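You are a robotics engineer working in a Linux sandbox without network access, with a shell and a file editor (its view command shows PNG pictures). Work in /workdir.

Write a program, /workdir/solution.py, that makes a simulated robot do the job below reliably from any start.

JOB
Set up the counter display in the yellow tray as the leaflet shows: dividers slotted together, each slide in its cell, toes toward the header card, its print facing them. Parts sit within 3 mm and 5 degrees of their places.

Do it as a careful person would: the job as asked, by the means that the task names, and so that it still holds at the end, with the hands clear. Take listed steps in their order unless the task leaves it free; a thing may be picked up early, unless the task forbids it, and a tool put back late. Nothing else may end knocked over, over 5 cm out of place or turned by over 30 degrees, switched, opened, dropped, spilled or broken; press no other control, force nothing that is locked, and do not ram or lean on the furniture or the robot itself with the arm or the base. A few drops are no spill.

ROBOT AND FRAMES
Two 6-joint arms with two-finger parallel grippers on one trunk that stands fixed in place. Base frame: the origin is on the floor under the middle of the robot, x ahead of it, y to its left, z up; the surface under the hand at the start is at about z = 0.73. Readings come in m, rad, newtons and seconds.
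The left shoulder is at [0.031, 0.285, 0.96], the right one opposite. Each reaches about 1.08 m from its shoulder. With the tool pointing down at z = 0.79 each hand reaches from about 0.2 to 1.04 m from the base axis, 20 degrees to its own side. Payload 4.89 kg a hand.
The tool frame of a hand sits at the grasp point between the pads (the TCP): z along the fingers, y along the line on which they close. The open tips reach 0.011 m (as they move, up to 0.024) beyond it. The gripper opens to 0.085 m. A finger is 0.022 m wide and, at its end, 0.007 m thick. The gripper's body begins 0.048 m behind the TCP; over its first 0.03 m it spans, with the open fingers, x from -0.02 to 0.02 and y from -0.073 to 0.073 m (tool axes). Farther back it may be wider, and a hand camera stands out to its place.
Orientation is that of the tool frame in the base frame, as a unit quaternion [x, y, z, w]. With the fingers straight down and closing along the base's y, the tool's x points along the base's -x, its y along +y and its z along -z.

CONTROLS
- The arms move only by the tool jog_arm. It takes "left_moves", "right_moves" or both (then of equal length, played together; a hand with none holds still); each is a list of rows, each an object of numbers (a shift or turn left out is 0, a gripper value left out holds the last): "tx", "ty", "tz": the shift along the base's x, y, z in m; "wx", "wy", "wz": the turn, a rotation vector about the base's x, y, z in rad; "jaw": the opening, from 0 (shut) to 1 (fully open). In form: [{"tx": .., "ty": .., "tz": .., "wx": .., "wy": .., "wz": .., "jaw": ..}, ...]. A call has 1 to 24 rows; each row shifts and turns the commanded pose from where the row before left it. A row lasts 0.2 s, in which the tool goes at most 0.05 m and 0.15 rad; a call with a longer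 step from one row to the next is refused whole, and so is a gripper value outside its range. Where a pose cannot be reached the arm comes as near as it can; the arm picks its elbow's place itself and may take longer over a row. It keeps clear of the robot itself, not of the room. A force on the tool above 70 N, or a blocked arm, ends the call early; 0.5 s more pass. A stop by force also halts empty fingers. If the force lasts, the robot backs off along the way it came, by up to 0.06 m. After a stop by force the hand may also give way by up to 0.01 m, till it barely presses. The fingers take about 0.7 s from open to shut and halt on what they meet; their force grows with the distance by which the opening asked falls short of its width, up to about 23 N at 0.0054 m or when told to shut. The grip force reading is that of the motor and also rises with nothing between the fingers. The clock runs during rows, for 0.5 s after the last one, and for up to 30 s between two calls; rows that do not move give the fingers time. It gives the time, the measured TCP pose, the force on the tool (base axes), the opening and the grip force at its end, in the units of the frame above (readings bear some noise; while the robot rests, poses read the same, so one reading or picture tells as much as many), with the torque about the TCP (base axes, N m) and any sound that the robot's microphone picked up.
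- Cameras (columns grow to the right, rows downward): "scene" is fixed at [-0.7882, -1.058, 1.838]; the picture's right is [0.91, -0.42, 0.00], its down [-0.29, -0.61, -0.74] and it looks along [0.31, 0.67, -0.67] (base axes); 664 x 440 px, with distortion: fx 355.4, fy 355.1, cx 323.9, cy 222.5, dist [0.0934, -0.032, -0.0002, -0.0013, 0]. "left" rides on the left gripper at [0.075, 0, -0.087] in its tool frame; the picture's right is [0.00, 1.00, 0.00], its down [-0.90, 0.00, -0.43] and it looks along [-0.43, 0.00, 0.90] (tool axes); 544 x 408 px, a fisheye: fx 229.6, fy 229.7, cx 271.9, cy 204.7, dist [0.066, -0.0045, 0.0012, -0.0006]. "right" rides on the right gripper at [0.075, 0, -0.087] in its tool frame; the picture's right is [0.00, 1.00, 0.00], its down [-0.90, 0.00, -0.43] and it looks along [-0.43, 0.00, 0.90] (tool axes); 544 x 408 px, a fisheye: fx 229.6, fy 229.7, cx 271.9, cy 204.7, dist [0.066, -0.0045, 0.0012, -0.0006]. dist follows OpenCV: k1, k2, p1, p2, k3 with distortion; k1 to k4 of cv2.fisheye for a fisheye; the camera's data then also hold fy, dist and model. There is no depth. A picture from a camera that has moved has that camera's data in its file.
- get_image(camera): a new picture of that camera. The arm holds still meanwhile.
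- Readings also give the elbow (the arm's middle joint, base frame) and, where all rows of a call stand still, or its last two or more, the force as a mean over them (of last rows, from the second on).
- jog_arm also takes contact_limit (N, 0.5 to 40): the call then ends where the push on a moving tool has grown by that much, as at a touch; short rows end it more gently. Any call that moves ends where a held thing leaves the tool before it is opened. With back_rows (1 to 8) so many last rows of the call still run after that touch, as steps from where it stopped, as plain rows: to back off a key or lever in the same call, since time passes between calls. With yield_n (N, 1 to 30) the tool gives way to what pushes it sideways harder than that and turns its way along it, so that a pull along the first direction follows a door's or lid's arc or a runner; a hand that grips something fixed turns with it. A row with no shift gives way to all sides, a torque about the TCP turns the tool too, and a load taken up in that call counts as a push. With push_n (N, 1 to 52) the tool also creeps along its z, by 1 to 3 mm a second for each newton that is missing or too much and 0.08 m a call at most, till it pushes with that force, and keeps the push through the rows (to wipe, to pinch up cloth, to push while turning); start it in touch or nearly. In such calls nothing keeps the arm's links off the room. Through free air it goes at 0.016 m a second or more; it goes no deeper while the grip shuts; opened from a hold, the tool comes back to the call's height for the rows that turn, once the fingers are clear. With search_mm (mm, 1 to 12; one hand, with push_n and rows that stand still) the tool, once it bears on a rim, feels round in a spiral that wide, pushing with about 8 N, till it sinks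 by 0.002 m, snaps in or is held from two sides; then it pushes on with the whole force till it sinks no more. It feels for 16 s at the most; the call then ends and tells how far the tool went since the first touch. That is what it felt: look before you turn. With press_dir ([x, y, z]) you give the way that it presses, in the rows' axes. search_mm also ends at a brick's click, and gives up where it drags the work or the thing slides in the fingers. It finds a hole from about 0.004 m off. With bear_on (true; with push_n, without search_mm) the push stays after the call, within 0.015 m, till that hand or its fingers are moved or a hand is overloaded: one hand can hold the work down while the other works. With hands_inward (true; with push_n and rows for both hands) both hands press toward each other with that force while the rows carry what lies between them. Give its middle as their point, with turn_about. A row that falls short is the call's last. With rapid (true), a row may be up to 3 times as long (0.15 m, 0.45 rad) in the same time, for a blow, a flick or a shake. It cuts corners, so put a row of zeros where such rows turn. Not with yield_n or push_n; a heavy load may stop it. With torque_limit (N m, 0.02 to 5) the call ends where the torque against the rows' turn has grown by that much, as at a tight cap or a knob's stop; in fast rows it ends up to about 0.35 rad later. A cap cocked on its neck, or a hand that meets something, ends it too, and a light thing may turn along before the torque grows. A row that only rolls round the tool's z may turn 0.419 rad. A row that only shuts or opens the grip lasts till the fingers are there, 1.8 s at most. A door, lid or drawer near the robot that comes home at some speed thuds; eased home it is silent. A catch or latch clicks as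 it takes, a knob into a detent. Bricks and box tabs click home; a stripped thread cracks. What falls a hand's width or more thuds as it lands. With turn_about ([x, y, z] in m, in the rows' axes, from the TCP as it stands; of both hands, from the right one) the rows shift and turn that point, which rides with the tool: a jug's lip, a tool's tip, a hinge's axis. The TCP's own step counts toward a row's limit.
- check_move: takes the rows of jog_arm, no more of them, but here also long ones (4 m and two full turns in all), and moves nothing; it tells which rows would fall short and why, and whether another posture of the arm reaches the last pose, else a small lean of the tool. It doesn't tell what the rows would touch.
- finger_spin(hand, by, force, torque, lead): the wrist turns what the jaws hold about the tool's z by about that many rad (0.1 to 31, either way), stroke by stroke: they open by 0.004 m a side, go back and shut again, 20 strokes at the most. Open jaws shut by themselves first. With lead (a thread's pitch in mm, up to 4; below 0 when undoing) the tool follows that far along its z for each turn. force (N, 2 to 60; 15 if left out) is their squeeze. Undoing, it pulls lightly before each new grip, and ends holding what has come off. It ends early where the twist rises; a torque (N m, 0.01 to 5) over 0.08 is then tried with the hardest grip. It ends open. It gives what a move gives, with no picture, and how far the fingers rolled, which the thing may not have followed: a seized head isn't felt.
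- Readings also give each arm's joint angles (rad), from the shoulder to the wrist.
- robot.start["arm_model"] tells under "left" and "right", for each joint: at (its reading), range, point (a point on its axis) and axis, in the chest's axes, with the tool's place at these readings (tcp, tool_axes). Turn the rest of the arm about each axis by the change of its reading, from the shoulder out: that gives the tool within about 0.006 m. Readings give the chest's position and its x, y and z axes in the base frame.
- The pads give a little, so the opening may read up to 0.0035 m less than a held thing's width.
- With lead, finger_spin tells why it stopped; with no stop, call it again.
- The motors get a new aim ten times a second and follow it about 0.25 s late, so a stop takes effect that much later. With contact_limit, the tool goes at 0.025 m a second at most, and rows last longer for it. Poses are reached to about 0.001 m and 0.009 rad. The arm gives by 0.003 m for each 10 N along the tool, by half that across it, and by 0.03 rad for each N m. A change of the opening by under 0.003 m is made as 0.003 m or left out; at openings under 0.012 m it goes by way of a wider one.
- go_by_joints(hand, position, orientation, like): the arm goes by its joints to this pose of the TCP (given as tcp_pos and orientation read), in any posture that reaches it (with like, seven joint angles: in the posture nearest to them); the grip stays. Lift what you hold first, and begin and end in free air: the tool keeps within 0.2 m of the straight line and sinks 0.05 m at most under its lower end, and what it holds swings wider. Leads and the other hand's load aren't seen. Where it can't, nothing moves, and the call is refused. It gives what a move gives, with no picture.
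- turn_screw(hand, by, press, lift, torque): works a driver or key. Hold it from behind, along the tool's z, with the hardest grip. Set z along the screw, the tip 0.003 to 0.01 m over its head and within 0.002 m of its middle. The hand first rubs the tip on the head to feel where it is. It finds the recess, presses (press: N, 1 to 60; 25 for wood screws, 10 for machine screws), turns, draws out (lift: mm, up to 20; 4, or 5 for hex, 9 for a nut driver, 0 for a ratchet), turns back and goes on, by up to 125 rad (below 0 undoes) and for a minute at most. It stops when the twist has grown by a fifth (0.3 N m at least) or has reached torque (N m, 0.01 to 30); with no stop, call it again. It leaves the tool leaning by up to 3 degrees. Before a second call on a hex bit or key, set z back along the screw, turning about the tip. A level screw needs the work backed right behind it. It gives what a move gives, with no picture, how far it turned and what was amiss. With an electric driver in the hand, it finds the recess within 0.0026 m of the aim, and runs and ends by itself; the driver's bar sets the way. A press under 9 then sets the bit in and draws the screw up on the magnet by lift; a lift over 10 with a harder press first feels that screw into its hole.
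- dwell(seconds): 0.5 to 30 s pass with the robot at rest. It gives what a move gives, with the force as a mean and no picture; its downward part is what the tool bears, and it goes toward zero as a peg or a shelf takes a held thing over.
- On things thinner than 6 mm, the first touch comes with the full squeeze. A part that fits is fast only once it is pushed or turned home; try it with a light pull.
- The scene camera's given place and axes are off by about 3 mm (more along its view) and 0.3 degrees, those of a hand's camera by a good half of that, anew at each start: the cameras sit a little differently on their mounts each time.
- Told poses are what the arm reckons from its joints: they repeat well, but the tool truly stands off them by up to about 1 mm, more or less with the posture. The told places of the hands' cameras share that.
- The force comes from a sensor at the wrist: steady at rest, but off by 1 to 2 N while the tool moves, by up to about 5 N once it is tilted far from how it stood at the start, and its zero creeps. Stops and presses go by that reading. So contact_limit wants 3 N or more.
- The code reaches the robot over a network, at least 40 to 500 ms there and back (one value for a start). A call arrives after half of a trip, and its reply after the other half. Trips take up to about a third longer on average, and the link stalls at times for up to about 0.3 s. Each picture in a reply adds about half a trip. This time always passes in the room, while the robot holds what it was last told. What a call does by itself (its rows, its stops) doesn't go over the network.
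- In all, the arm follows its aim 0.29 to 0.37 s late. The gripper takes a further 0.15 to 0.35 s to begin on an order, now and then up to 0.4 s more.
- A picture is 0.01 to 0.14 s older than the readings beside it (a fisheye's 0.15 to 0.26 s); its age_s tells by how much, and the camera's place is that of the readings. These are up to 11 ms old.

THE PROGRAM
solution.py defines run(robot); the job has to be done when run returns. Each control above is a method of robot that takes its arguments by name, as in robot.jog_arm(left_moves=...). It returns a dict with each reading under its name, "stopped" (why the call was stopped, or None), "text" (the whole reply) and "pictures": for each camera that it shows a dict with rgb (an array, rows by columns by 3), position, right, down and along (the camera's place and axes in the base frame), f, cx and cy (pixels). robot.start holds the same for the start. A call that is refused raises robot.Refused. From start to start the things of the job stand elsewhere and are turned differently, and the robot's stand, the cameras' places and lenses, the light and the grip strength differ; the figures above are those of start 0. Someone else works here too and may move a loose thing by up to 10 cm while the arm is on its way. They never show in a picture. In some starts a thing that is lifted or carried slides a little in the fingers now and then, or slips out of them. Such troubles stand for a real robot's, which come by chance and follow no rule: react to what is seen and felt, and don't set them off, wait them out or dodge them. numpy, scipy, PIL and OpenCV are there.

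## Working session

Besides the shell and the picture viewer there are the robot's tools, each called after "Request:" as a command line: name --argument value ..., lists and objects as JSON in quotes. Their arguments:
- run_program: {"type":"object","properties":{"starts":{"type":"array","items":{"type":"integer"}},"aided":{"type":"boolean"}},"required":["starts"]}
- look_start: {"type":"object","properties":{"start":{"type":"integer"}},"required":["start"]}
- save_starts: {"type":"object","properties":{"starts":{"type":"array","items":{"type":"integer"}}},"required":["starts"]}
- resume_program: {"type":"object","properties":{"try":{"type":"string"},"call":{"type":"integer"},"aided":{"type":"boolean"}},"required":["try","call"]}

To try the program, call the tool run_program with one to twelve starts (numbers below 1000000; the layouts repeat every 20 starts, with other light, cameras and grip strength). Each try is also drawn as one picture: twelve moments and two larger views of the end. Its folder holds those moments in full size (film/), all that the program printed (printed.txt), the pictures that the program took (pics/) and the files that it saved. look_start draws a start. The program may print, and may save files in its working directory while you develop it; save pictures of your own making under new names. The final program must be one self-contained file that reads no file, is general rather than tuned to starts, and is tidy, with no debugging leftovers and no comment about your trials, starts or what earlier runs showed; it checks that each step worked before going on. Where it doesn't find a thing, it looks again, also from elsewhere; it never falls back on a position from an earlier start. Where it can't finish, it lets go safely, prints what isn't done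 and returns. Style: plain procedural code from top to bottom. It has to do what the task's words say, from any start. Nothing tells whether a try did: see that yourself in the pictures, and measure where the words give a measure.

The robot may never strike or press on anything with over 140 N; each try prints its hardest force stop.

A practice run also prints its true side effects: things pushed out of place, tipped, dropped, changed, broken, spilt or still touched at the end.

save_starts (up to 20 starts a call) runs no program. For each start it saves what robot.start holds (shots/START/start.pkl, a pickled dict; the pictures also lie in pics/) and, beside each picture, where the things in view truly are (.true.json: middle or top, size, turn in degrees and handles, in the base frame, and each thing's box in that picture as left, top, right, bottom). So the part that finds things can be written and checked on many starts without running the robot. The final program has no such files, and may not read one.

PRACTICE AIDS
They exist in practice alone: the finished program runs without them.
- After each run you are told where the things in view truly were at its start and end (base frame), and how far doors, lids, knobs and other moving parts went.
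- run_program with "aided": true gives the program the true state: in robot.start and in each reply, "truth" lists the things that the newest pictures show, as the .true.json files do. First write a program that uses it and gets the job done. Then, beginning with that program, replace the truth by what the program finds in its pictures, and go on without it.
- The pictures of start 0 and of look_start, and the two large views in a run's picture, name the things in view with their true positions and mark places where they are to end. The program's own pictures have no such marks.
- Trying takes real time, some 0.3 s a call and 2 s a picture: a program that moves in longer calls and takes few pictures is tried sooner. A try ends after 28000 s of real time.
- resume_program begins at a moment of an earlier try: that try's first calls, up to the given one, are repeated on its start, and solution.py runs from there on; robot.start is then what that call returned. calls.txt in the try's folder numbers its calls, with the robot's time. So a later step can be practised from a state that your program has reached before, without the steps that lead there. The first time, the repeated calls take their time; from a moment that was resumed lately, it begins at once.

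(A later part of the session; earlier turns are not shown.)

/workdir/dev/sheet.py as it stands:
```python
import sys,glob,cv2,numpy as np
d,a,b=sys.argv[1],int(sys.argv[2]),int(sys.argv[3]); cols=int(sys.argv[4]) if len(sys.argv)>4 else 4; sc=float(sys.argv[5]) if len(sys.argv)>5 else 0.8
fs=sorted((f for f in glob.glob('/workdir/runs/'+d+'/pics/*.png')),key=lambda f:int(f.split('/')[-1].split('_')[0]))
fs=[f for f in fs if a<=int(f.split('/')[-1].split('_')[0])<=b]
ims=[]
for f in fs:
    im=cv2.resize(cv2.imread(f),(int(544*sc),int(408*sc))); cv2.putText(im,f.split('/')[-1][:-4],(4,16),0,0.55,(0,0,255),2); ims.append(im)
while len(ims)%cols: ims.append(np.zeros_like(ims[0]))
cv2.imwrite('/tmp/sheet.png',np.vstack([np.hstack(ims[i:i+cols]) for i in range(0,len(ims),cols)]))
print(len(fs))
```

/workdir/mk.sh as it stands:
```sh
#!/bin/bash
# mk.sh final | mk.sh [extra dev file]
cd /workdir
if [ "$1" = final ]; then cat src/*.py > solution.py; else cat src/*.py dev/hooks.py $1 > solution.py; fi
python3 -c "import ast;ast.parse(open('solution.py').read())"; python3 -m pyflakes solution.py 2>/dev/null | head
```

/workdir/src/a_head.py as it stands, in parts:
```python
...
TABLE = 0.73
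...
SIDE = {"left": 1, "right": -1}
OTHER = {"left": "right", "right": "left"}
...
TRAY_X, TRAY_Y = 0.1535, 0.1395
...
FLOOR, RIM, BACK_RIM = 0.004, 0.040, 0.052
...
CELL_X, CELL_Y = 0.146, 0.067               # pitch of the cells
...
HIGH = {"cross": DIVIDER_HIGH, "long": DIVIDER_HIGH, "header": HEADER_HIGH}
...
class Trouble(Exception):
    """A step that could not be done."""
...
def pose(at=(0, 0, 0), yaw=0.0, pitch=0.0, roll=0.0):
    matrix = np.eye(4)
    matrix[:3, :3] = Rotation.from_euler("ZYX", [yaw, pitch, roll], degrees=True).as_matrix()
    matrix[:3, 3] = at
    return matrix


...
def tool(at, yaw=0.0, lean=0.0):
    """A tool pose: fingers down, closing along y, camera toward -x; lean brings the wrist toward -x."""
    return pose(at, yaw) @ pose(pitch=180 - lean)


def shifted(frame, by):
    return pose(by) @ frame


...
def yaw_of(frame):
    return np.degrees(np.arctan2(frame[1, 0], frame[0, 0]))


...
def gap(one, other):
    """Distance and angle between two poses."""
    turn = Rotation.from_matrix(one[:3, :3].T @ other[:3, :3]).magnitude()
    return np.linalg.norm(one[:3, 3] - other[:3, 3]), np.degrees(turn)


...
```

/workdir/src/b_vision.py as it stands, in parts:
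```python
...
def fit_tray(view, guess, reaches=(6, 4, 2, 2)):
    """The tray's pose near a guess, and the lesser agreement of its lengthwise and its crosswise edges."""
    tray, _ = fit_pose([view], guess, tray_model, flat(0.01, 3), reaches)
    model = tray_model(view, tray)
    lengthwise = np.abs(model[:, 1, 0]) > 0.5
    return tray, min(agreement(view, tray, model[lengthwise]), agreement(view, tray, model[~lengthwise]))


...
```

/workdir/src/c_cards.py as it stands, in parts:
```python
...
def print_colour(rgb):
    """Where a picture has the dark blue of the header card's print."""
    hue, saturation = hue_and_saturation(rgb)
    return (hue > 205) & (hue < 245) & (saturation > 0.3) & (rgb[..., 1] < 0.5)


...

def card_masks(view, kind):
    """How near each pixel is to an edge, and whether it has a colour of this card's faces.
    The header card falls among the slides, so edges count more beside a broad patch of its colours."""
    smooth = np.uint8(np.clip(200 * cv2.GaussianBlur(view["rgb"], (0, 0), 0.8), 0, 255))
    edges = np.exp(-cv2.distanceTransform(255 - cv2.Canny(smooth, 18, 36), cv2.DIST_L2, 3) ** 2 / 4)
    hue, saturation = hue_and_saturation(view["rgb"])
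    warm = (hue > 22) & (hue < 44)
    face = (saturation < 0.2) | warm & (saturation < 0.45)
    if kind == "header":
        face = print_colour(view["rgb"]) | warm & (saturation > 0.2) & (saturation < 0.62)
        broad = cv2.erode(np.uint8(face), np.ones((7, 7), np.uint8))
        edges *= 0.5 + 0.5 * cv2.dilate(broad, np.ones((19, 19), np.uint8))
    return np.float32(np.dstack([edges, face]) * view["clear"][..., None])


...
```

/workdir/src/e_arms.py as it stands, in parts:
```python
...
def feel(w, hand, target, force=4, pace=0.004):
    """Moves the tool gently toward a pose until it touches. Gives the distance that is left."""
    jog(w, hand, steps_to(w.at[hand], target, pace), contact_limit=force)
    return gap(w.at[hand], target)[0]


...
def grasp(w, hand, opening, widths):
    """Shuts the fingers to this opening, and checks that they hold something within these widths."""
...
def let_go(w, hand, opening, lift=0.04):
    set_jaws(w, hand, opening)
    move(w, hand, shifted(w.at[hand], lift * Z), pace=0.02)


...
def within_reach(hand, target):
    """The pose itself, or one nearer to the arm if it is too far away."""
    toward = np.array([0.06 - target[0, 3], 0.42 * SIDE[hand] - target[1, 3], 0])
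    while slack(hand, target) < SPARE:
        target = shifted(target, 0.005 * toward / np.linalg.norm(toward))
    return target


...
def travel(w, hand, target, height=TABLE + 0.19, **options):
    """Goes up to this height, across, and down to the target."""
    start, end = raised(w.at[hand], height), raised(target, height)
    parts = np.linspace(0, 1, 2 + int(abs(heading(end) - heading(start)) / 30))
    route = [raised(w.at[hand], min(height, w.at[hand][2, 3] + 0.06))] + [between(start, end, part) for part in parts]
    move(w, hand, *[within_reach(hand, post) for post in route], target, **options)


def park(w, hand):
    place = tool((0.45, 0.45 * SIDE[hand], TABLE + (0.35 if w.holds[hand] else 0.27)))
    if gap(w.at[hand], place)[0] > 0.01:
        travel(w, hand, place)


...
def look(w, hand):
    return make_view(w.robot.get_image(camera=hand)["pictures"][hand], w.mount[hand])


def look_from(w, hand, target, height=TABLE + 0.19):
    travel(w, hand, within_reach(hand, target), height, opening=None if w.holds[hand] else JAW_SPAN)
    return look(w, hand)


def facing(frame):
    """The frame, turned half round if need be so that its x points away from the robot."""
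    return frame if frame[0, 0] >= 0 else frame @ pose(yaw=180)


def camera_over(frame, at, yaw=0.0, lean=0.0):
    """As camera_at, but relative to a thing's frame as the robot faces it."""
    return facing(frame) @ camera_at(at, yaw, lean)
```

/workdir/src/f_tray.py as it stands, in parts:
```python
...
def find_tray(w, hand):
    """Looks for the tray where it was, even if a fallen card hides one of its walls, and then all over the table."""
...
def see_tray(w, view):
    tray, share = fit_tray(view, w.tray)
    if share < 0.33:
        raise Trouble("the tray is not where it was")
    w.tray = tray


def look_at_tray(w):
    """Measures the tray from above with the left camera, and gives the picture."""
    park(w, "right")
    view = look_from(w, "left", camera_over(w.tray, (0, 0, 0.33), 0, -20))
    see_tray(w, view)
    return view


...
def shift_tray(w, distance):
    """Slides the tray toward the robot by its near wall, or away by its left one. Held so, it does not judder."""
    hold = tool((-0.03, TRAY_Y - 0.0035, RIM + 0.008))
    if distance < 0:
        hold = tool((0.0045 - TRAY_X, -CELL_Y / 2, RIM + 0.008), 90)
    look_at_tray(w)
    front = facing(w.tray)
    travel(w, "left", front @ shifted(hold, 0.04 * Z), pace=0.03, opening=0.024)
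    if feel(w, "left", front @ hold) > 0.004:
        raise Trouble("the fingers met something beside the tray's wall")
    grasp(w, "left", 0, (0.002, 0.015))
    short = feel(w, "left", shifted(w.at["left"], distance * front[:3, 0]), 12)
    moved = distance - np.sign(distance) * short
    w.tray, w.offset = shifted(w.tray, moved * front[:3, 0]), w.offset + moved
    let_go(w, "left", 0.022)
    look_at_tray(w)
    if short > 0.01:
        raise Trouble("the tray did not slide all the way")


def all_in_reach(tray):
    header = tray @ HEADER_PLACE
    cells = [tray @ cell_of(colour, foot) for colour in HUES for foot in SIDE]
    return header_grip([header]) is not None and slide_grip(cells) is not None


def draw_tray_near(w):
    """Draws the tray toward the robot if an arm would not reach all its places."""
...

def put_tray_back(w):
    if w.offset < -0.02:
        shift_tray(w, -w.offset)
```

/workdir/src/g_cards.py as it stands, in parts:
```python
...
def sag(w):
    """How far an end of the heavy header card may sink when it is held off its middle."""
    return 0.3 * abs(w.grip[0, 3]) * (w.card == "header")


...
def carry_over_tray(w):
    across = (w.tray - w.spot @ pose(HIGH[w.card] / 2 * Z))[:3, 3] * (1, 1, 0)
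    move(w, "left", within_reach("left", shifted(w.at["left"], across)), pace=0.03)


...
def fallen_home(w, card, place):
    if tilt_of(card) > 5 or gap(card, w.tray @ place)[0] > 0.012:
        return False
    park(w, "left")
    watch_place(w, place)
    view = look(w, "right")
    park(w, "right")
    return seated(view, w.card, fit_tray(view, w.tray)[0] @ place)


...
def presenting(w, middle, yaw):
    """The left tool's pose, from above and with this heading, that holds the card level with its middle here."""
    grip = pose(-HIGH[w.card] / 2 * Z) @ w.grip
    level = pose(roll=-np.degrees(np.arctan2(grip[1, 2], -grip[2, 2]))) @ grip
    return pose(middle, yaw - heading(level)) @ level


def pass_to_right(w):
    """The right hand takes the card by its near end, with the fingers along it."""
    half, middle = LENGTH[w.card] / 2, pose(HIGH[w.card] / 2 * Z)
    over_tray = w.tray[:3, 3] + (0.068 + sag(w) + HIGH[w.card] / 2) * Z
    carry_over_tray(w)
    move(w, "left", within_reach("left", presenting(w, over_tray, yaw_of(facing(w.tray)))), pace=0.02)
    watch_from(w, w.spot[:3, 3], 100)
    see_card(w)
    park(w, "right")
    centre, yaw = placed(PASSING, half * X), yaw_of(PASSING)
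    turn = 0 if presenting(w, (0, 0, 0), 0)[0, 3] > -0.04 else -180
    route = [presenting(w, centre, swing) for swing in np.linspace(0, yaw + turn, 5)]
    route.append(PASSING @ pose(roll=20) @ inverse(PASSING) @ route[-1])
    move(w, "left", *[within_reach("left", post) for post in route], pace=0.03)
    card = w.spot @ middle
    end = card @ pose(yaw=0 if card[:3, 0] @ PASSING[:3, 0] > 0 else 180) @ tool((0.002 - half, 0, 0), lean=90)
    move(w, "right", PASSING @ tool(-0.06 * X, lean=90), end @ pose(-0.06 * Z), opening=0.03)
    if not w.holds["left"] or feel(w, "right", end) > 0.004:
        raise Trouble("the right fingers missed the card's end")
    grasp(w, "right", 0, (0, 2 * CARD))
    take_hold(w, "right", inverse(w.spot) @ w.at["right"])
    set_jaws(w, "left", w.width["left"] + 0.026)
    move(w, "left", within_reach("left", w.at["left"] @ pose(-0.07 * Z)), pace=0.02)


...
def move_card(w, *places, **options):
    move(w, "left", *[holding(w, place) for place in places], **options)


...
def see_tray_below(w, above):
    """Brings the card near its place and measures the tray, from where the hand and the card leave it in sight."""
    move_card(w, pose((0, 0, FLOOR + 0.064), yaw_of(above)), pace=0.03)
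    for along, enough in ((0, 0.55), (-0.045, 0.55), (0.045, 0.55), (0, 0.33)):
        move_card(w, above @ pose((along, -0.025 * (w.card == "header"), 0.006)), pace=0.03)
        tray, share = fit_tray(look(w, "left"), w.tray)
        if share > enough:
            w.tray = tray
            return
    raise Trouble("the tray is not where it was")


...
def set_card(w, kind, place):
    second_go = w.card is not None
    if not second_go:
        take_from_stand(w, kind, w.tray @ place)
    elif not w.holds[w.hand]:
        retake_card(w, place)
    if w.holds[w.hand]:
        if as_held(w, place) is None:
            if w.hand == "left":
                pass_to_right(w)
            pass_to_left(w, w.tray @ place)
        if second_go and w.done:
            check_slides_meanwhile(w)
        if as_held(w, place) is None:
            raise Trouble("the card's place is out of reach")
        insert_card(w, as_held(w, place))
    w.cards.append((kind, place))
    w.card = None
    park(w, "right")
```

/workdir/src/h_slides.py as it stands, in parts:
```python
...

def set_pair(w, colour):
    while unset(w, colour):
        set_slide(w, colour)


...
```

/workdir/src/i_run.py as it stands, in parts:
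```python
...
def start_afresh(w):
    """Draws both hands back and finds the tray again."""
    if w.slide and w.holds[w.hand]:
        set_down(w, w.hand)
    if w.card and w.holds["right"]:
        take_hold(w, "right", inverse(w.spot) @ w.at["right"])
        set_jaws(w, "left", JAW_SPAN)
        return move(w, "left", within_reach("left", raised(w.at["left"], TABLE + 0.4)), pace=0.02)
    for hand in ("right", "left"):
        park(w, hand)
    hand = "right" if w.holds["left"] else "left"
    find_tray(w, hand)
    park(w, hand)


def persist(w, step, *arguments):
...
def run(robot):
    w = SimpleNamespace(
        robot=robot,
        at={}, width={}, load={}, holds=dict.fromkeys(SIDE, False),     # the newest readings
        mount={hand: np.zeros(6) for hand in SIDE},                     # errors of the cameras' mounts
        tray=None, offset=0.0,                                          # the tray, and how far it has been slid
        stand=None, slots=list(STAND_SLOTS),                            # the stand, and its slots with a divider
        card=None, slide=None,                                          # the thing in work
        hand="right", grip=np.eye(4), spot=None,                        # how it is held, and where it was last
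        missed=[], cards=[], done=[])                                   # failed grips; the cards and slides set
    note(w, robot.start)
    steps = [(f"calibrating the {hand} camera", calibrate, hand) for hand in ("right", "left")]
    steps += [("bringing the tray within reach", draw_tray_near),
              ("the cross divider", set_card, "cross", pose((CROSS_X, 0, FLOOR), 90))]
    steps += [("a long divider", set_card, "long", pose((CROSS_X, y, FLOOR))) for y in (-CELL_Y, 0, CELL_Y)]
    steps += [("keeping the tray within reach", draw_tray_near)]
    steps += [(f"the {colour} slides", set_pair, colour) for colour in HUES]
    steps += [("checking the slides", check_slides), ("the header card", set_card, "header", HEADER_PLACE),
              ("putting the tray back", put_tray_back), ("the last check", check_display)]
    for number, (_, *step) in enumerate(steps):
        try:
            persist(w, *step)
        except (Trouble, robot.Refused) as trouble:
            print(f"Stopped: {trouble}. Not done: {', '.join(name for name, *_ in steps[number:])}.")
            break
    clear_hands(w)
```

```bash
cd /workdir && cp -r src bak/src_c12a && python3 - <<'E'
import re
def sub(f,a,b,n=1):
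    s=open('src/'+f).read(); assert s.count(a)==n,(f,a,s.count(a)); open('src/'+f,'w').write(s.replace(a,b))
sub('c_cards.py' if 'def card_masks' in open('src/c_cards.py').read() else 'b_vision.py','''        face = print_colour(view["rgb"]) | warm & (saturation > 0.2) & (saturation < 0.62)
        broad = cv2.erode(np.uint8(face), np.ones((7, 7), np.uint8))
        edges *= 0.5 + 0.5 * cv2.dilate(broad, np.ones((19, 19), np.uint8))
''','''        blue = cv2.morphologyEx(np.uint8(print_colour(view["rgb"])), cv2.MORPH_CLOSE, np.ones((9, 9), np.uint8))
        field = cv2.erode(blue, np.ones((9, 9), np.uint8))
        band = (hue > 39) & (hue < 68) & (saturation > 0.3) & (cv2.distanceTransform(1 - field, cv2.DIST_L2, 3) < 65)
        face = (blue > 0) | band | warm & (saturation > 0.2) & (saturation < 0.62)
        broad = cv2.erode(np.uint8(face), np.ones((7, 7), np.uint8))
        edges *= (0.5 + 0.5 * cv2.dilate(broad, np.ones((19, 19), np.uint8))) * (1 - field)
''')
sub('g_cards.py','''    for along, enough in ((0, 0.55), (-0.045, 0.55), (0.045, 0.55), (0, 0.33)):
        move_card(w, above @ pose((along, -0.025 * (w.card == "header"), 0.006)), pace=0.03)
        tray, share = fit_tray(look(w, "left"), w.tray)
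        if share > enough:
            w.tray = tray
            return
''','''    forward = -0.025 * (w.card == "header")
    for along, across, enough in ((0, 0, 0.55), (-0.045, forward, 0.55), (0.045, forward, 0.55), (0, forward, 0.33)):
        move_card(w, above @ pose((along, across, 0.006)), pace=0.03)
        tray, share = fit_tray(look(w, "left"), w.tray)
        if share > enough:
            w.tray = tray
            if along or across:
                move_card(w, above @ pose(0.006 * Z), pace=0.03)
            return
''')
sub('g_cards.py','"""Brings the card near its place and measures the tray, from where the hand and the card leave it in sight."""','"""Brings the card over its place and measures the tray; from a little aside if the hand or the card hides it."""')
sub('e_arms.py','''    place = tool((0.45, 0.45 * SIDE[hand], TABLE + (0.35 if w.holds[hand] else 0.27)))
    if gap(w.at[hand], place)[0] > 0.01:
        travel(w, hand, place)
''','''    """Takes a hand out of the other's way, unless it holds something."""
    place = tool((0.45, 0.45 * SIDE[hand], TABLE + 0.27))
    if not w.holds[hand] and gap(w.at[hand], place)[0] > 0.01:
        travel(w, hand, place)


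def free_hand(w):
    return "right" if w.holds["left"] else "left"
''')
sub('f_tray.py','''    """Measures the tray from above with the left camera, and gives the picture."""
    park(w, "right")
    view = look_from(w, "left", camera_over(w.tray, (0, 0, 0.33), 0, -20))
    see_tray(w, view)
    return view
''','''    park(w, OTHER[free_hand(w)])
    see_tray(w, look_from(w, free_hand(w), camera_over(w.tray, (0, 0, 0.33), 0, -20)))
''')
sub('f_tray.py','''    front = facing(w.tray)
    travel(w, "left", front @ shifted(hold, 0.04 * Z), pace=0.03, opening=0.024)
    if feel(w, "left", front @ hold) > 0.004:
        raise Trouble("the fingers met something beside the tray's wall")
    grasp(w, "left", 0, (0.002, 0.015))
    short = feel(w, "left", shifted(w.at["left"], distance * front[:3, 0]), 12)
''','''    hand, front = free_hand(w), facing(w.tray)
    travel(w, hand, front @ shifted(hold, 0.04 * Z), pace=0.03, opening=0.024)
    if feel(w, hand, front @ hold) > 0.004:
        raise Trouble("the fingers met something beside the tray's wall")
    grasp(w, hand, 0, (0.002, 0.015))
    short = feel(w, hand, shifted(w.at[hand], distance * front[:3, 0]), 12)
''')
sub('f_tray.py','''    let_go(w, "left", 0.022)
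''','''    let_go(w, hand, 0.022)
''')
sub('f_tray.py','''def put_tray_back(w):''','''def keep_tray_near(w):
    if not all_in_reach(w.tray):
        draw_tray_near(w)
        park(w, "right")


def put_tray_back(w):''')
sub('g_cards.py','''def pass_to_right(w):''','''def hold_card_aside(w):
    """Makes way for the right hand. The card waits low over the stand, where a fall would do the least harm."""
    height = (0.068 + sag(w) if w.card == "header" else 0.16) + HIGH[w.card] / 2
    target = within_reach("left", presenting(w, w.stand[:3, 3] + height * Z, yaw_of(facing(w.stand))))
    if gap(w.at["left"], target)[0] > 0.01:
        travel(w, "left", target, target[2, 3], pace=0.03)


def pass_to_right(w):''')
sub('g_cards.py','''    second_go = w.card is not None
    if not second_go:
''','''    second_go = w.card is not None
    if not second_go or w.holds["left"]:
        keep_tray_near(w)
    if not second_go:
''')
sub('h_slides.py','''def set_pair(w, colour):
''','''def set_pair(w, colour):
    keep_tray_near(w)
''')
sub('h_slides.py','''    park(w, "left")
    card, grip = w.card, w.grip
''','''    hold_card_aside(w)
    card, grip = w.card, w.grip
''')
sub('i_run.py','''    for hand in ("right", "left"):
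        park(w, hand)
    hand = "right" if w.holds["left"] else "left"
    find_tray(w, hand)
    park(w, hand)
''','''    for hand in ("right", "left"):
        park(w, hand)
    if w.card and w.holds["left"]:
        hold_card_aside(w)
    find_tray(w, free_hand(w))
    park(w, free_hand(w))
''')
sub('i_run.py','''    steps += [("keeping the tray within reach", draw_tray_near)]
''','')
E
grep -n "look_at_tray" src/*.py; cat dev/drops2.py | head -70
```

```text
src/f_tray.py:25:def look_at_tray(w):
src/f_tray.py:49:    look_at_tray(w)
src/f_tray.py:59:    look_at_tray(w)
src/g_cards.py:282:    look_at_tray(w)

# repeated deliberate card drops on the way from the stand to the tray, to exercise the recovery
_D = {"rng": None, "left": 0, "from": None, "tries": 0}
TRIES = 60
def print(*a):
    text = ' '.join(map(str, a)); _log('PRINT ' + text)
    if not text.startswith('Trying'): _print(_S["calls"], text[:150])
    else:
        _D["tries"] += 1
        if _D["tries"] > 4: raise SystemExit
_insert = insert_card
def insert_card(w, place):
    if _S["calls"] > globals().get("_CALLS", 850): raise SystemExit
    if not _D["left"]:
        _log('RECOVERED tries %d' % _D["tries"]); _D["tries"] = 0
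        return _insert(w, place)
    if _D["from"] is None:
        _D["from"] = w.spot
    else:
        _log('RECOVERED tries %d' % _D["tries"])
        start = min((_D["from"], _D["from"] @ pose(yaw=180)), key=lambda way: abs(wrapped(heading(way @ w.grip) + 20)))
        move(w, "left", within_reach("left", shifted(w.at["left"], (start - w.spot)[:3, 3] * (1, 1, 0))), within_reach("left", held(w, start)), pace=0.03)
    _D["left"] -= 1; _D["tries"] = 0
    way = (w.tray - w.spot)[:3, 3] * (1, 1, 0); rng = _D["rng"]
    far = rng.uniform(0.0, np.linalg.norm(way)) if rng.random() < 0.5 else max(0, np.linalg.norm(way) - rng.uniform(0.12, 0.22))
    unit = way / np.linalg.norm(way)
    lead = max(0, far - 0.075); n = int(lead / 0.03)
    steps = [unit * (lead - 0.03 * n)] + [unit * 0.03] * n + [unit * (far - lead + 0.045) / 4] * 4 + [unit * 0] * 3
    rows = [dict(zip(("tx", "ty", "tz"), map(float, s))) for s in steps]
    rows[n + 1]["jaw"] = (w.width["left"] + 0.012) / JAW_SPAN
    note(w, w.robot.jog_arm(left_moves=rows)); _log('DROP %s at %.0f from the tray' % (w.card, 1000 * (np.linalg.norm(way) - far)))
    note(w, w.robot.jog_arm(left_moves=[{"tz": 0.0}] * 2))
    raise Trouble("dropped on purpose")
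_persist2 = persist
def persist(w, step, *a):
    nested = any(n == "check_slides_meanwhile" for n in _who(1))
    if nested: return _persist(w, step, *a)
    _D["tries"] = 0
    if step.__name__ in globals().get("_SKIP", ()): _S["step"] += 1; return
    if step.__name__ == "set_card":
        _D["rng"] = np.random.default_rng(int(abs(w.robot.start["left_tcp_pos"][0]) * 1e4) + _S["step"] + 1000 * globals().get("_SEED", {}).get(a[0], 0))
        _D.update({"left": globals().get("_N", {"cross": 1, "long": 1, "header": 3})[a[0]], "from": None})
    return _persist2(w, step, *a)
_run2 = run
def run(robot):
    try: _run2(robot)
    except SystemExit: _print("GAVE UP")
```

```bash
cd /workdir && python3 - <<'E'
def sub(f,a,b,n=1):
    s=open('src/'+f).read(); assert s.count(a)==n,(f,a,s.count(a)); open('src/'+f,'w').write(s.replace(a,b))
sub('f_tray.py','''        draw_tray_near(w)
        park(w, "right")
''','''        draw_tray_near(w)
        park(w, free_hand(w))
''')
E
cat > dev/shove.py <<'E'

# a forced retry with each kind of card in the hand; at the header the right hand first shoves the tray away
_insert = insert_card
_done = set()
def insert_card(w, place):
    if w.card in _done: return _insert(w, place)
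    _done.add(w.card)
    carry_over_tray(w)
    see_tray_below(w, shifted(place, (-0.007, 0, 0.058)))
    if w.card == "header":
        hold_card_aside(w)
        front = facing(w.tray); hold = tool((0.0045 - TRAY_X, -CELL_Y / 2, RIM + 0.008), 90)
        travel(w, "right", front @ shifted(hold, 0.04 * Z), pace=0.03, opening=0.024)
        feel(w, "right", front @ hold); grasp(w, "right", 0, (0.002, 0.015))
        feel(w, "right", shifted(w.at["right"], 0.06 * front[:3, 0]), 12); let_go(w, "right", 0.022)
    raise Trouble("on purpose")
E
./mk.sh dev/shove.py; grep -n "=== 13" runs/032_start402/log.txt runs/032_start413/log.txt runs/028_start405/log.txt runs/028_start408/log.txt | cut -c1-100
```

```text
runs/032_start402/log.txt:461:311  669 === 13 set_card ('header', array([[ 0.    ,  1.    ,  0.    ,
runs/032_start413/log.txt:475:331  779 === 13 set_card ('header', array([[ 0.    ,  1.    ,  0.    ,
runs/028_start405/log.txt:467:329  787 === 13 set_card ('header', array([[ 0.    ,  1.    ,  0.    ,
runs/028_start408/log.txt:408:278  643 === 13 set_card ('header', array([[ 0.    ,  1.    ,  0.    ,
```

Request:
run_program --starts '[602,605,608]'

```text
start 602: the program ran to its end; ended at 1151 s after 479 calls; force stops 0; side effects: none; picture: runs/041_start602/film.png
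truly, at the start (base frame, m): display tray middle [0.775, -0.012, 0.756], turned -91.0 degrees; three-slot divider middle [0.796, 0.304, 0.755], turned 27.0 degrees; one-slot divider middle [0.779, 0.338, 0.755], turned 27.0 degrees; one-slot divider middle [0.814, 0.27, 0.755], turned 27.0 degrees; one-slot divider middle [0.831, 0.236, 0.755], turned 27.0 degrees; header card middle [0.763, 0.369, 0.805], turned 27.0 degrees; blue slide middle [0.86, -0.284, 0.752], turned -88.0 degrees; blue slide middle [0.676, -0.371, 0.752], turned -84.0 degrees; pink slide middle [0.867, -0.464, 0.752], turned -97.0 degrees; pink slide middle [0.707, -0.202, 0.752], turned -88.0 degrees; orange slide middle [0.702, -0.475, 0.752], turned -103.0 degrees; orange slide middle [0.912, -0.207, 0.752], turned -90.0 degrees; green slide middle [0.69, -0.286, 0.752], turned -95.0 degrees; green slide middle [0.903, -0.376, 0.752], turned -80.0 degrees; card stand middle [0.796, 0.304, 0.741], turned -63.0 degrees
truly, at the end (base frame, m): display tray middle [0.753, -0.011, 0.756], turned -91.0 degrees; three-slot divider middle [0.751, -0.011, 0.751], turned -91.0 degrees; one-slot divider middle [0.752, 0.057, 0.751], turned -1.0 degrees; one-slot divider middle [0.751, -0.011, 0.751], turned -1.0 degrees; one-slot divider middle [0.75, -0.078, 0.751], turned -1.0 degrees; header card middle [0.902, -0.013, 0.801], turned -91.0 degrees; blue slide middle [0.827, 0.088, 0.756], turned -91.0 degrees; blue slide middle [0.825, 0.023, 0.756], turned -92.0 degrees; pink slide middle [0.824, -0.046, 0.756], turned -91.0 degrees; pink slide middle [0.824, -0.112, 0.756], turned -91.0 degrees; orange slide middle [0.682, 0.09, 0.756], turned -92.0 degrees; orange slide middle [0.679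, 0.025, 0.756], turned -91.0 degrees; green slide middle [0.68, -0.044, 0.756], turned -90.0 degrees; green slide middle [0.679, -0.11, 0.756], turned -91.0 degrees; yellow sole layer middle [0.705, 0.544, 0.745], turned -90.0 degrees; black sole layer middle [0.705, 0.632, 0.745], turned -90.0 degrees
44 Trying again: on purpose.
81 Trying again: on purpose.
205 Trying again: the right fingers did not get hold.
364 Trying again: on purpose.
406 Trying again: the fingers met something beside the tray's wall.
414 Trying again: the fingers met something beside the tray's wall.
422 Trying again: the fingers met something beside the tray's wall.
430 Trying again: the fingers met something beside the tray's wall.
438 Trying again: the fingers met something beside the tray's wall.
446 Trying again: the fingers met something beside the tray's wall.
454 Trying again: the fingers met something beside the tray's wall.
462 Trying again: the fingers met something beside the tray's wall.
470 Trying again: the fingers met something beside the tray's wall.
478 Stopped: the fingers met something beside the tray's wall. Not done: putting the tray back, the last check.
479 END real 1710 s, sim 1151 s, calls 479, looks 117

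start 605: the program ran to its end; ended at 1073 s after 478 calls; force stops 0; side effects: none; picture: runs/041_start605/film.png
truly, at the start (base frame, m): display tray middle [0.72, 0.154, 0.756], turned 93.0 degrees; three-slot divider middle [0.853, 0.429, 0.755], turned 1.0 degrees; one-slot divider middle [0.852, 0.467, 0.755], turned 1.0 degrees; one-slot divider middle [0.854, 0.391, 0.755], turned 1.0 degrees; one-slot divider middle [0.855, 0.353, 0.755], turned 1.0 degrees; header card middle [0.851, 0.502, 0.805], turned 1.0 degrees; blue slide middle [0.81, -0.138, 0.752], turned -97.0 degrees; blue slide middle [0.627, -0.223, 0.752], turned -95.0 degrees; pink slide middle [0.836, -0.308, 0.752], turned -89.0 degrees; pink slide middle [0.634, -0.044, 0.752], turned -95.0 degrees; orange slide middle [0.651, -0.326, 0.752], turned -77.0 degrees; orange slide middle [0.818, -0.046, 0.752], turned -96.0 degrees; green slide middle [0.656, -0.124, 0.752], turned -91.0 degrees; green slide middle [0.851, -0.225, 0.752], turned -83.0 degrees
truly, at the end (base frame, m): display tray middle [0.767, 0.154, 0.756], turned 90.0 degrees; three-slot divider middle [0.769, 0.154, 0.751], turned -90.0 degrees; one-slot divider middle [0.769, 0.087, 0.751], turned 0.0 degrees; one-slot divider middle [0.769, 0.154, 0.751], turned 0.0 degrees; one-slot divider middle [0.77, 0.221, 0.751], turned 0.0 degrees; header card middle [0.619, 0.155, 0.801], turned 90.0 degrees; blue slide middle [0.695, 0.054, 0.756], turned 91.0 degrees; blue slide middle [0.696, 0.12, 0.756], turned 90.0 degrees; pink slide middle [0.696, 0.189, 0.756], turned 91.0 degrees; pink slide middle [0.697, 0.255, 0.756], turned 90.0 degrees; orange slide middle [0.841, 0.052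, 0.756], turned 90.0 degrees; orange slide middle [0.842, 0.121, 0.756], turned 92.0 degrees; green slide middle [0.842, 0.188, 0.756], turned 91.0 degrees; green slide middle [0.843, 0.254, 0.756], turned 91.0 degrees; yellow sole layer middle [0.655, 0.694, 0.745], turned -90.0 degrees
44 Trying again: on purpose.
78 Trying again: on purpose.
109 Trying again: the left hand did not get to its place (stopped in row 7 (left hand): the held thing left the tool; the commanded pose is now the measured one).
292 Trying again: the orange slide is not where it was.
420 Trying again: on purpose.
478 END real 1690 s, sim 1073 s, calls 478, looks 111

start 608: the program ran to its end; ended at 883 s after 391 calls; force stops 0; side effects: none; picture: runs/041_start608/film.png
truly, at the start (base frame, m): display tray middle [0.74, -0.013, 0.756], turned -92.0 degrees; three-slot divider middle [0.863, 0.28, 0.755], turned -15.0 degrees; one-slot divider middle [0.872, 0.316, 0.755], turned -15.0 degrees; one-slot divider middle [0.853, 0.243, 0.755], turned -15.0 degrees; one-slot divider middle [0.843, 0.206, 0.755], turned -15.0 degrees; header card middle [0.882, 0.35, 0.805], turned -15.0 degrees; blue slide middle [0.817, -0.289, 0.752], turned -86.0 degrees; blue slide middle [0.624, -0.373, 0.752], turned -91.0 degrees; pink slide middle [0.941, -0.466, 0.752], turned -85.0 degrees; pink slide middle [0.637, -0.216, 0.752], turned -89.0 degrees; orange slide middle [0.691, -0.49, 0.752], turned 120.0 degrees; orange slide middle [0.794, -0.202, 0.752], turned -89.0 degrees; green slide middle [0.648, -0.291, 0.752], turned -91.0 degrees; green slide middle [0.804, -0.366, 0.752], turned -94.0 degrees; card stand middle [0.863, 0.28, 0.741], turned -105.0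 degrees; yellow sole layer middle [0.655, 0.544, 0.745], turned -90.0 degrees
truly, at the end (base frame, m): display tray middle [0.798, -0.013, 0.756], turned -92.0 degrees; three-slot divider middle [0.795, -0.012, 0.751], turned -92.0 degrees; one-slot divider middle [0.798, 0.055, 0.751], turned -2.0 degrees; one-slot divider middle [0.795, -0.012, 0.751], turned -2.0 degrees; one-slot divider middle [0.793, -0.079, 0.751], turned -2.0 degrees; header card middle [0.947, -0.018, 0.801], turned -92.0 degrees; blue slide middle [0.873, 0.087, 0.756], turned -93.0 degrees; blue slide middle [0.87, 0.019, 0.756], turned -93.0 degrees; pink slide middle [0.87, -0.049, 0.756], turned -93.0 degrees; pink slide middle [0.867, -0.114, 0.756], turned -94.0 degrees; orange slide middle [0.727, 0.089, 0.756], turned -93.0 degrees; orange slide middle [0.725, 0.023, 0.756], turned -93.0 degrees; green slide middle [0.722, -0.043, 0.756], turned -93.0 degrees; green slide middle [0.72, -0.11, 0.756], turned -94.0 degrees; yellow sole layer middle [0.655, 0.544, 0.745], turned -90.0 degrees; black sole layer middle [0.655, 0.632, 0.745], turned -90.0 degrees
35 Trying again: on purpose.
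72 Trying again: on purpose.
336 Trying again: on purpose.
391 END real 1426 s, sim 883 s, calls 391, looks 97
```

```bash
cd /workdir && sed -n '/=== 13/,$p' runs/041_start602/log.txt | head -24 | cut -c1-190; sed -n '/=== 12/,/=== 13/p' runs/041_start602/log.txt | cut -c1-170 | sed -n 14,100p; python3 dev/sheet.py 041_start602 385 420 3 1.0
```

```text
379  859 === 13 check_slides ()
380  864 travel<check_slides: r [752.8 -102.1 889.3] h-90.9 F[0.5, 0.4, -0.6] w85.3 g0.0 
381  864 check_slides<check_slides_meanwhile: LOOK right 
381  864 see_tray<check_slides: tray [753.8 -10.2 730.0] y-0.9 p0.0 r0.0 sh0.97
381  864 check_slides<check_slides_meanwhile: fit [825.7 23.3 734.0] y-2.5 p0.0 r0.0 sh0.90 intray [71.4 34.7 4.0] y-1.5 p0.0 r0.0
381  864 check_slides<check_slides_meanwhile: fit [824.6 -45.1 734.0] y-2.0 p0.0 r0.0 sh0.97 intray [71.4 -33.8 4.0] y-1.0 p0.0 r0.0
381  864 check_slides<check_slides_meanwhile: fit [824.6 -111.6 734.0] y-0.8 p0.0 r0.0 sh0.84 intray [72.5 -100.2 4.0] y0.1 p0.0 r0.0
381  864 check_slides<check_slides_meanwhile: fit [678.2 -109.7 734.0] y-0.8 p0.0 r0.0 sh0.93 intray [-73.9 -100.7 4.0] y0.1 p0.0 r0.0
381  864 check_slides<check_slides_meanwhile: fit [679.5 -42.9 734.0] y-1.6 p0.0 r0.0 sh0.95 intray [-73.8 -34.0 4.0] y-0.7 p0.0 r0.0
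381  864 check_slides<check_slides_meanwhile: fit [828.0 88.3 734.0] y-4.1 p0.0 r0.0 sh0.59 intray [72.6 99.6 4.0] y-3.1 p0.0 r0.0
382  867 travel<look_down_on: r [825.9 57.7 813.3] h-91.2 F[-0.5, 0.2, 1.0] w85.3 g0.1 
383  867 look_down_on<settle_slide: LOOK right 
383  867 see_tray<settle_slide: tray [753.8 -9.8 730.0] y-1.0 p0.0 r0.0 sh0.84
383  867 settle_slide<recheck_slide: fit [827.2 88.9 734.0] y-2.1 p0.0 r0.0 sh0.95 intray [71.7 99.8 4.0] y-1.2 p0.0 r0.0
383  867 read_foot<settle_slide: WORD L0.81 R0.48
383  867 check_slides<check_slides_meanwhile: fit [682.0 91.5 734.0] y-3.9 p0.0 r0.0 sh0.61 intray [-73.5 100.1 4.0] y-3.0 p0.0 r0.0
383  867 check_slides<check_slides_meanwhile: fit [679.5 26.0 734.0] y-0.5 p0.0 r0.0 sh0.94 intray [-74.8 34.5 4.0] y0.5 p0.0 r0.0
384  872 travel<park: r [449.3 -449.1 1000.1] h0.5 F[1.0, 0.5, 0.4] w85.3 g0.0 
385  876 carry_over_tray<insert_card: l [718.9 -27.1 942.1] h27.1 F[1.1, 1.9, -0.3] w2.7 g35.8 
386  880 see_tray_below<insert_card: l [753.5 30.2 929.0] h-91.0 F[-1.2, -1.7, 0.0] w2.7 g35.5 
387  882 see_tray_below<insert_card: l [896.8 27.7 930.0] h-91.0 F[-0.9, -1.2, -0.6] w2.7 g35.7 
388  882 see_tray_below<insert_card: LOOK left 
388  882 see_tray_below<insert_card: tray [752.9 -12.5 730.0] y-0.7 p0.0 r0.0 sh0.81
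389  887 travel<watch_from: r [733.8 -12.5 927.6] h-0.8 F[0.3, 1.1, 1.3] w85.3 g0.1 
349  767 see_stand<take_from_stand: fit [797.2 303.6 730.0] y27.0 p0.0 r0.0 sh0.93
350  768 take_from_stand<set_card: l [726.6 353.0 900.1] h26.8 F[0.9, 1.5, -0.3] w34.8 g0.0 
351  771 feel<take_from_stand: l [728.1 353.0 869.6] h27.2 F[1.2, 1.6, -0.2] w34.8 g0.1 
352  773 grasp<take_from_stand: l [728.1 353.0 869.5] h27.2 F[0.6, 2.3, 0.0] w2.7 g36.2 
353  776 lift_card<take_from_stand: l [727.8 353.3 942.4] h27.1 F[1.2, 1.2, -1.1] w2.7 g35.2 
354  780 carry_over_tray<insert_card: l [715.0 -30.3 941.7] h26.8 F[0.5, 2.1, -1.0] w2.7 g35.6 
355  784 see_tray_below<insert_card: l [751.7 28.9 930.6] h-90.7 F[-1.0, -1.3, -0.2] w2.7 g35.7 
356  786 see_tray_below<insert_card: l [892.6 26.6 930.4] h-90.9 F[-0.8, -2.1, -0.4] w2.7 g35.4 
357  786 see_tray_below<insert_card: LOOK left 
357  786 see_tray_below<insert_card: tray [750.5 -13.4 730.0] y-0.5 p0.0 r0.0 sh0.94
358  792 travel<hold_card_aside: l [761.4 285.4 942.2] h27.0 F[1.0, 1.3, -0.9] w2.7 g36.0 
359  798 travel<insert_card: r [602.0 -45.5 818.3] h89.6 F[1.2, 0.9, 0.8] w23.6 g0.0 
360  801 feel<insert_card: r [601.1 -45.0 778.2] h89.6 F[0.9, 0.5, 0.8] w23.6 g0.0 
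361  803 grasp<insert_card: r [601.0 -44.9 778.2] h89.2 F[0.3, 0.2, 0.7] w6.8 g40.9 
362  807 feel<insert_card: r [660.7 -44.8 777.9] h89.2 F[-0.8, 0.6, 1.4] w6.8 g40.2 
363  809 set_jaws<let_go: r [660.7 -44.8 777.9] h89.2 F[0.6, 0.7, 0.5] w22.4 g0.1 
364  810 let_go<insert_card: r [660.9 -44.8 817.8] h89.2 F[0.9, 0.1, 0.5] w22.0 g0.1 
364  810 PRINT Trying again: on purpose.
365  815 travel<park: r [449.0 -450.6 1000.6] h0.1 F[1.2, 0.9, 0.8] w22.0 g0.1 
366  820 travel<find_tray: r [674.9 50.5 1042.0] h0.1 F[1.2, 0.9, 0.4] w84.8 g0.1 
367  820 find_tray<start_afresh: LOOK right 
367  820 find_tray<start_afresh: tray [735.8 -10.8 730.0] y-1.1 p0.0 r0.0 sh0.13
367  820 find_tray<start_afresh: found [811.8 -12.2 730.0] y-1.0 p0.0 r0.0
368  825 travel<park: r [449.4 -450.0 1000.5] h0.1 F[1.3, 0.5, 0.7] w84.8 g0.1 
369  830 travel<look_at_tray: r [767.6 -56.7 952.5] h-1.2 F[1.2, -0.2, 0.9] w84.8 g0.1 
370  830 look_at_tray<shift_tray: LOOK right 
370  830 see_tray<look_at_tray: tray [811.6 -11.8 730.0] y-1.0 p0.0 r0.0 sh0.99
371  836 travel<shift_tray: r [662.2 -41.8 817.9] h88.7 F[0.9, 0.6, 0.9] w24.0 g0.1 
372  839 feel<shift_tray: r [662.7 -42.5 778.0] h89.2 F[0.5, 1.1, 1.5] w24.0 g0.1 
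373  841 grasp<shift_tray: r [662.5 -42.4 777.9] h89.4 F[0.7, -0.1, 0.8] w6.8 g40.8 
374  845 feel<shift_tray: r [602.9 -40.9 777.6] h89.0 F[0.6, 1.7, 2.4] w6.8 g41.0 
375  847 set_jaws<let_go: r [602.9 -41.8 777.8] h89.0 F[0.8, 0.1, 0.6] w22.4 g0.0 
376  849 let_go<shift_tray: r [602.3 -41.2 818.3] h89.0 F[1.6, 0.6, 0.3] w22.4 g0.1 
377  854 travel<look_at_tray: r [754.3 -33.5 951.4] h-0.9 F[1.1, 0.2, 0.1] w85.3 g0.0 
378  854 look_at_tray<shift_tray: LOOK right 
378  854 see_tray<look_at_tray: tray [753.8 -10.5 730.0] y-1.0 p0.0 r0.0 sh0.94
379  859 travel<park: r [450.0 -449.6 1000.0] h-0.1 F[0.2, 1.3, 1.3] w85.3 g0.1 
379  859 === 13 check_slides ()
7
```

View /workdir/runs/041_start602/film.png

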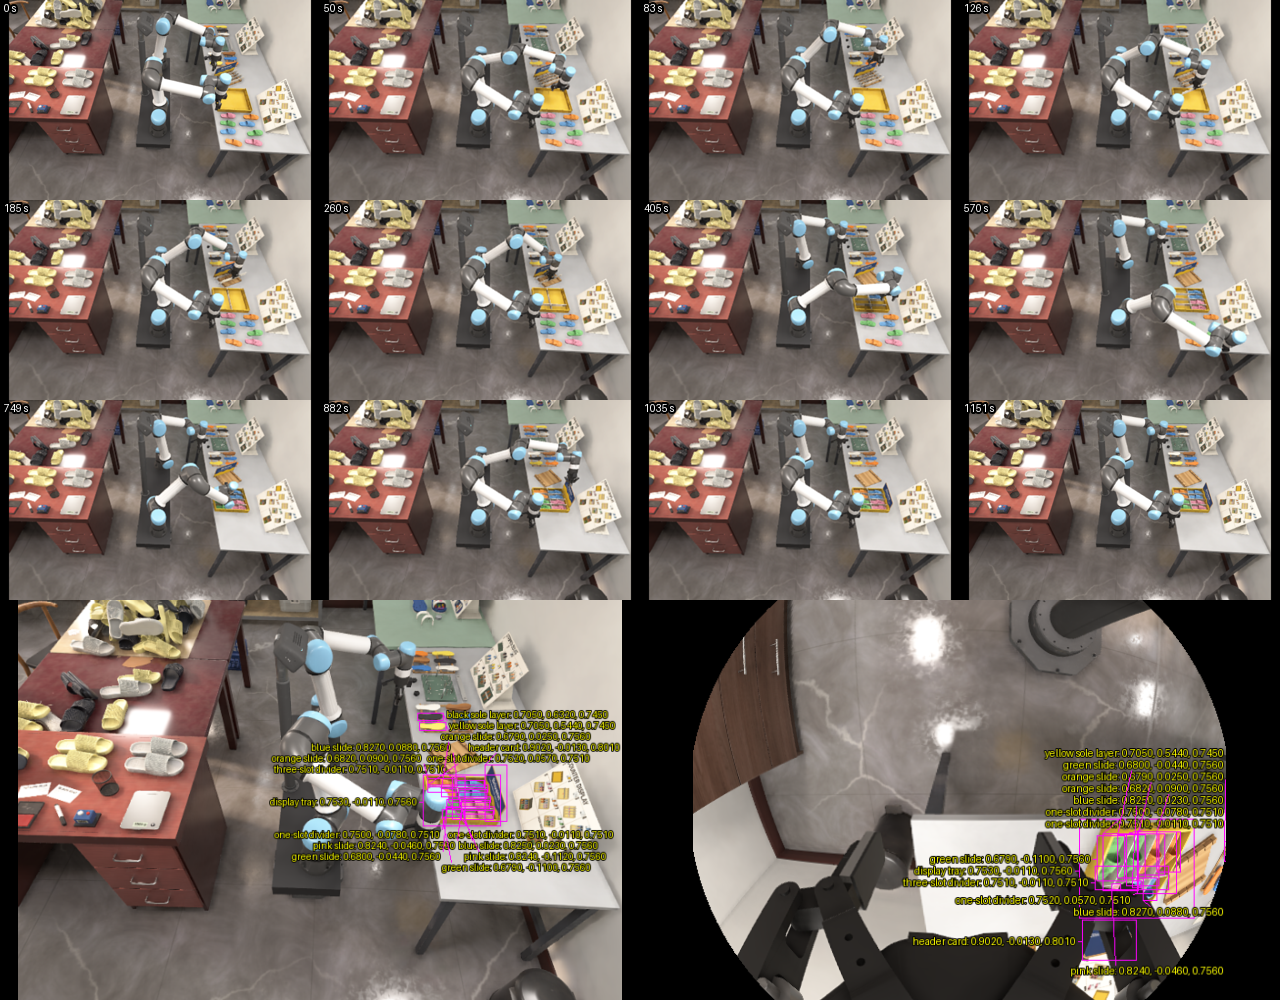

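```bash
cd /workdir && sed -n '/=== 14/,$p' runs/041_start602/log.txt | head -24 | cut -c1-220; for d in runs/041_start605 runs/041_start608 runs/032_start402 runs/028_start410 runs/032_start413; do sed -n '/put_tray_back/,$p' $d/log.txt | grep -E "feel<shift|see_tray" | head -3 | cut -c1-150; done; python3 dev/sheet.py 041_start602 398 412 2 1.5
```

```text
402  910 === 14 put_tray_back ()
403  915 travel<look_at_tray: l [745.4 14.9 953.0] h-1.2 F[-0.8, 0.1, -0.5] w85.3 g0.2 
404  915 look_at_tray<shift_tray: LOOK left 
404  915 see_tray<look_at_tray: tray [753.1 -11.4 730.0] y-0.7 p0.0 r0.0 sh0.64
405  919 travel<shift_tray: l [725.3 124.9 818.2] h-0.3 F[-0.6, 0.1, -0.1] w24.4 g0.0 
406  922 feel<shift_tray: l [725.4 124.7 782.6] h-0.9 F[-0.4, 0.4, 0.1] w24.4 g0.0 STOP stopped in row 12 (left hand): the force on the tool changed by as much as was asked; the commanded pose now l
406  922 PRINT Trying again: the fingers met something beside the tray's wall.
407  926 travel<park: l [450.3 450.1 1000.6] h0.1 F[0.1, -0.8, -0.3] w24.4 g0.1 
408  931 travel<find_tray: l [674.9 50.9 1043.1] h0.1 F[-0.2, 0.0, -0.7] w85.3 g0.0 
409  931 find_tray<start_afresh: LOOK left 
409  931 find_tray<start_afresh: tray [753.5 -11.8 730.0] y-0.7 p0.0 r0.0 sh0.58
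410  936 travel<park: l [450.7 449.9 999.3] h-0.5 F[0.2, -0.4, -0.3] w85.3 g0.0 
411  940 travel<look_at_tray: l [747.0 16.1 953.1] h-0.7 F[-1.3, -0.4, -0.2] w85.3 g0.0 
412  940 look_at_tray<shift_tray: LOOK left 
412  940 see_tray<look_at_tray: tray [753.0 -11.3 730.0] y-0.7 p0.0 r0.0 sh0.65
413  944 travel<shift_tray: l [725.0 125.1 818.0] h-0.6 F[0.1, 0.0, -0.5] w23.6 g0.1 
414  947 feel<shift_tray: l [725.4 124.9 782.0] h-0.6 F[0.0, 0.2, 0.3] w23.6 g0.1 STOP stopped in row 12 (left hand): the force on the tool changed by as much as was asked; the commanded pose now l
414  947 PRINT Trying again: the fingers met something beside the tray's wall.
415  952 travel<park: l [450.4 450.3 1001.1] h-0.1 F[0.3, -0.3, -0.7] w23.6 g0.0 
416  957 travel<find_tray: l [674.6 49.2 1042.6] h-0.1 F[-0.2, 0.3, -0.4] w85.3 g0.0 
417  957 find_tray<start_afresh: LOOK left 
417  957 find_tray<start_afresh: tray [753.6 -11.7 730.0] y-0.7 p0.0 r0.0 sh0.55
418  961 travel<park: l [450.6 450.7 1000.1] h0.5 F[0.4, -0.8, -0.3] w85.3 g0.0 
419  965 travel<look_at_tray: l [747.6 15.2 952.9] h-0.9 F[-1.2, -0.2, -0.3] w85.3 g0.0 
466 1044 see_tray<look_at_tray: tray [682.2 153.7 730.0] y-179.6 p0.0 r0.0 sh0.54
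468 1052 feel<shift_tray: l [651.6 289.1 778.4] h0.3 F[-0.9, 0.0, 0.6] w24.0 g0.1 
471 1060 feel<shift_tray: l [738.9 289.8 778.8] h-0.0 F[-1.4, -0.3, -0.1] w7.1 g33.9 
377  848 see_tray<look_at_tray: tray [749.5 -11.5 730.0] y-1.8 p0.0 r0.0 sh0.64
379  855 feel<shift_tray: l [724.2 125.4 781.4] h-1.4 F[0.2, -0.6, 0.3] w24.4 g0.1 STOP stopped in row 11 (left hand): the force on the tool changed b
381  860 feel<shift_tray: l [771.9 124.6 781.3] h-1.7 F[-2.8, -0.3, 0.0] w7.2 g41.8 
341  738 see_tray<look_at_tray: tray [747.5 -11.9 730.0] y-1.4 p0.0 r0.0 sh0.66
343  746 feel<shift_tray: l [720.6 124.7 780.9] h-1.1 F[-0.6, 1.8, 0.1] w24.0 g0.0 STOP stopped in row 12 (left hand): the force on the tool changed b
345  750 feel<shift_tray: l [744.3 123.8 781.4] h-1.4 F[-1.8, 1.2, -1.1] w7.1 g41.8 
354  753 see_tray<look_at_tray: tray [682.9 136.8 730.0] y1.5 p0.0 r0.0 sh0.60
356  760 feel<shift_tray: l [649.6 272.3 781.8] h1.5 F[-0.9, 0.4, -1.6] w23.7 g0.0 STOP stopped in row 11 (left hand): the force on the tool changed b
358  765 feel<shift_tray: l [691.6 273.7 782.1] h1.3 F[-1.5, 0.5, -1.5] w7.0 g30.8 
364  856 see_tray<look_at_tray: tray [731.4 91.4 730.0] y178.6 p0.0 r0.0 sh0.60
366  864 feel<shift_tray: l [704.5 227.8 778.3] h-1.3 F[0.8, 0.0, 1.2] w24.5 g0.1 
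369  873 feel<shift_tray: l [799.7 225.4 778.4] h-1.8 F[-0.1, 0.4, 0.9] w7.2 g34.3 
2
```

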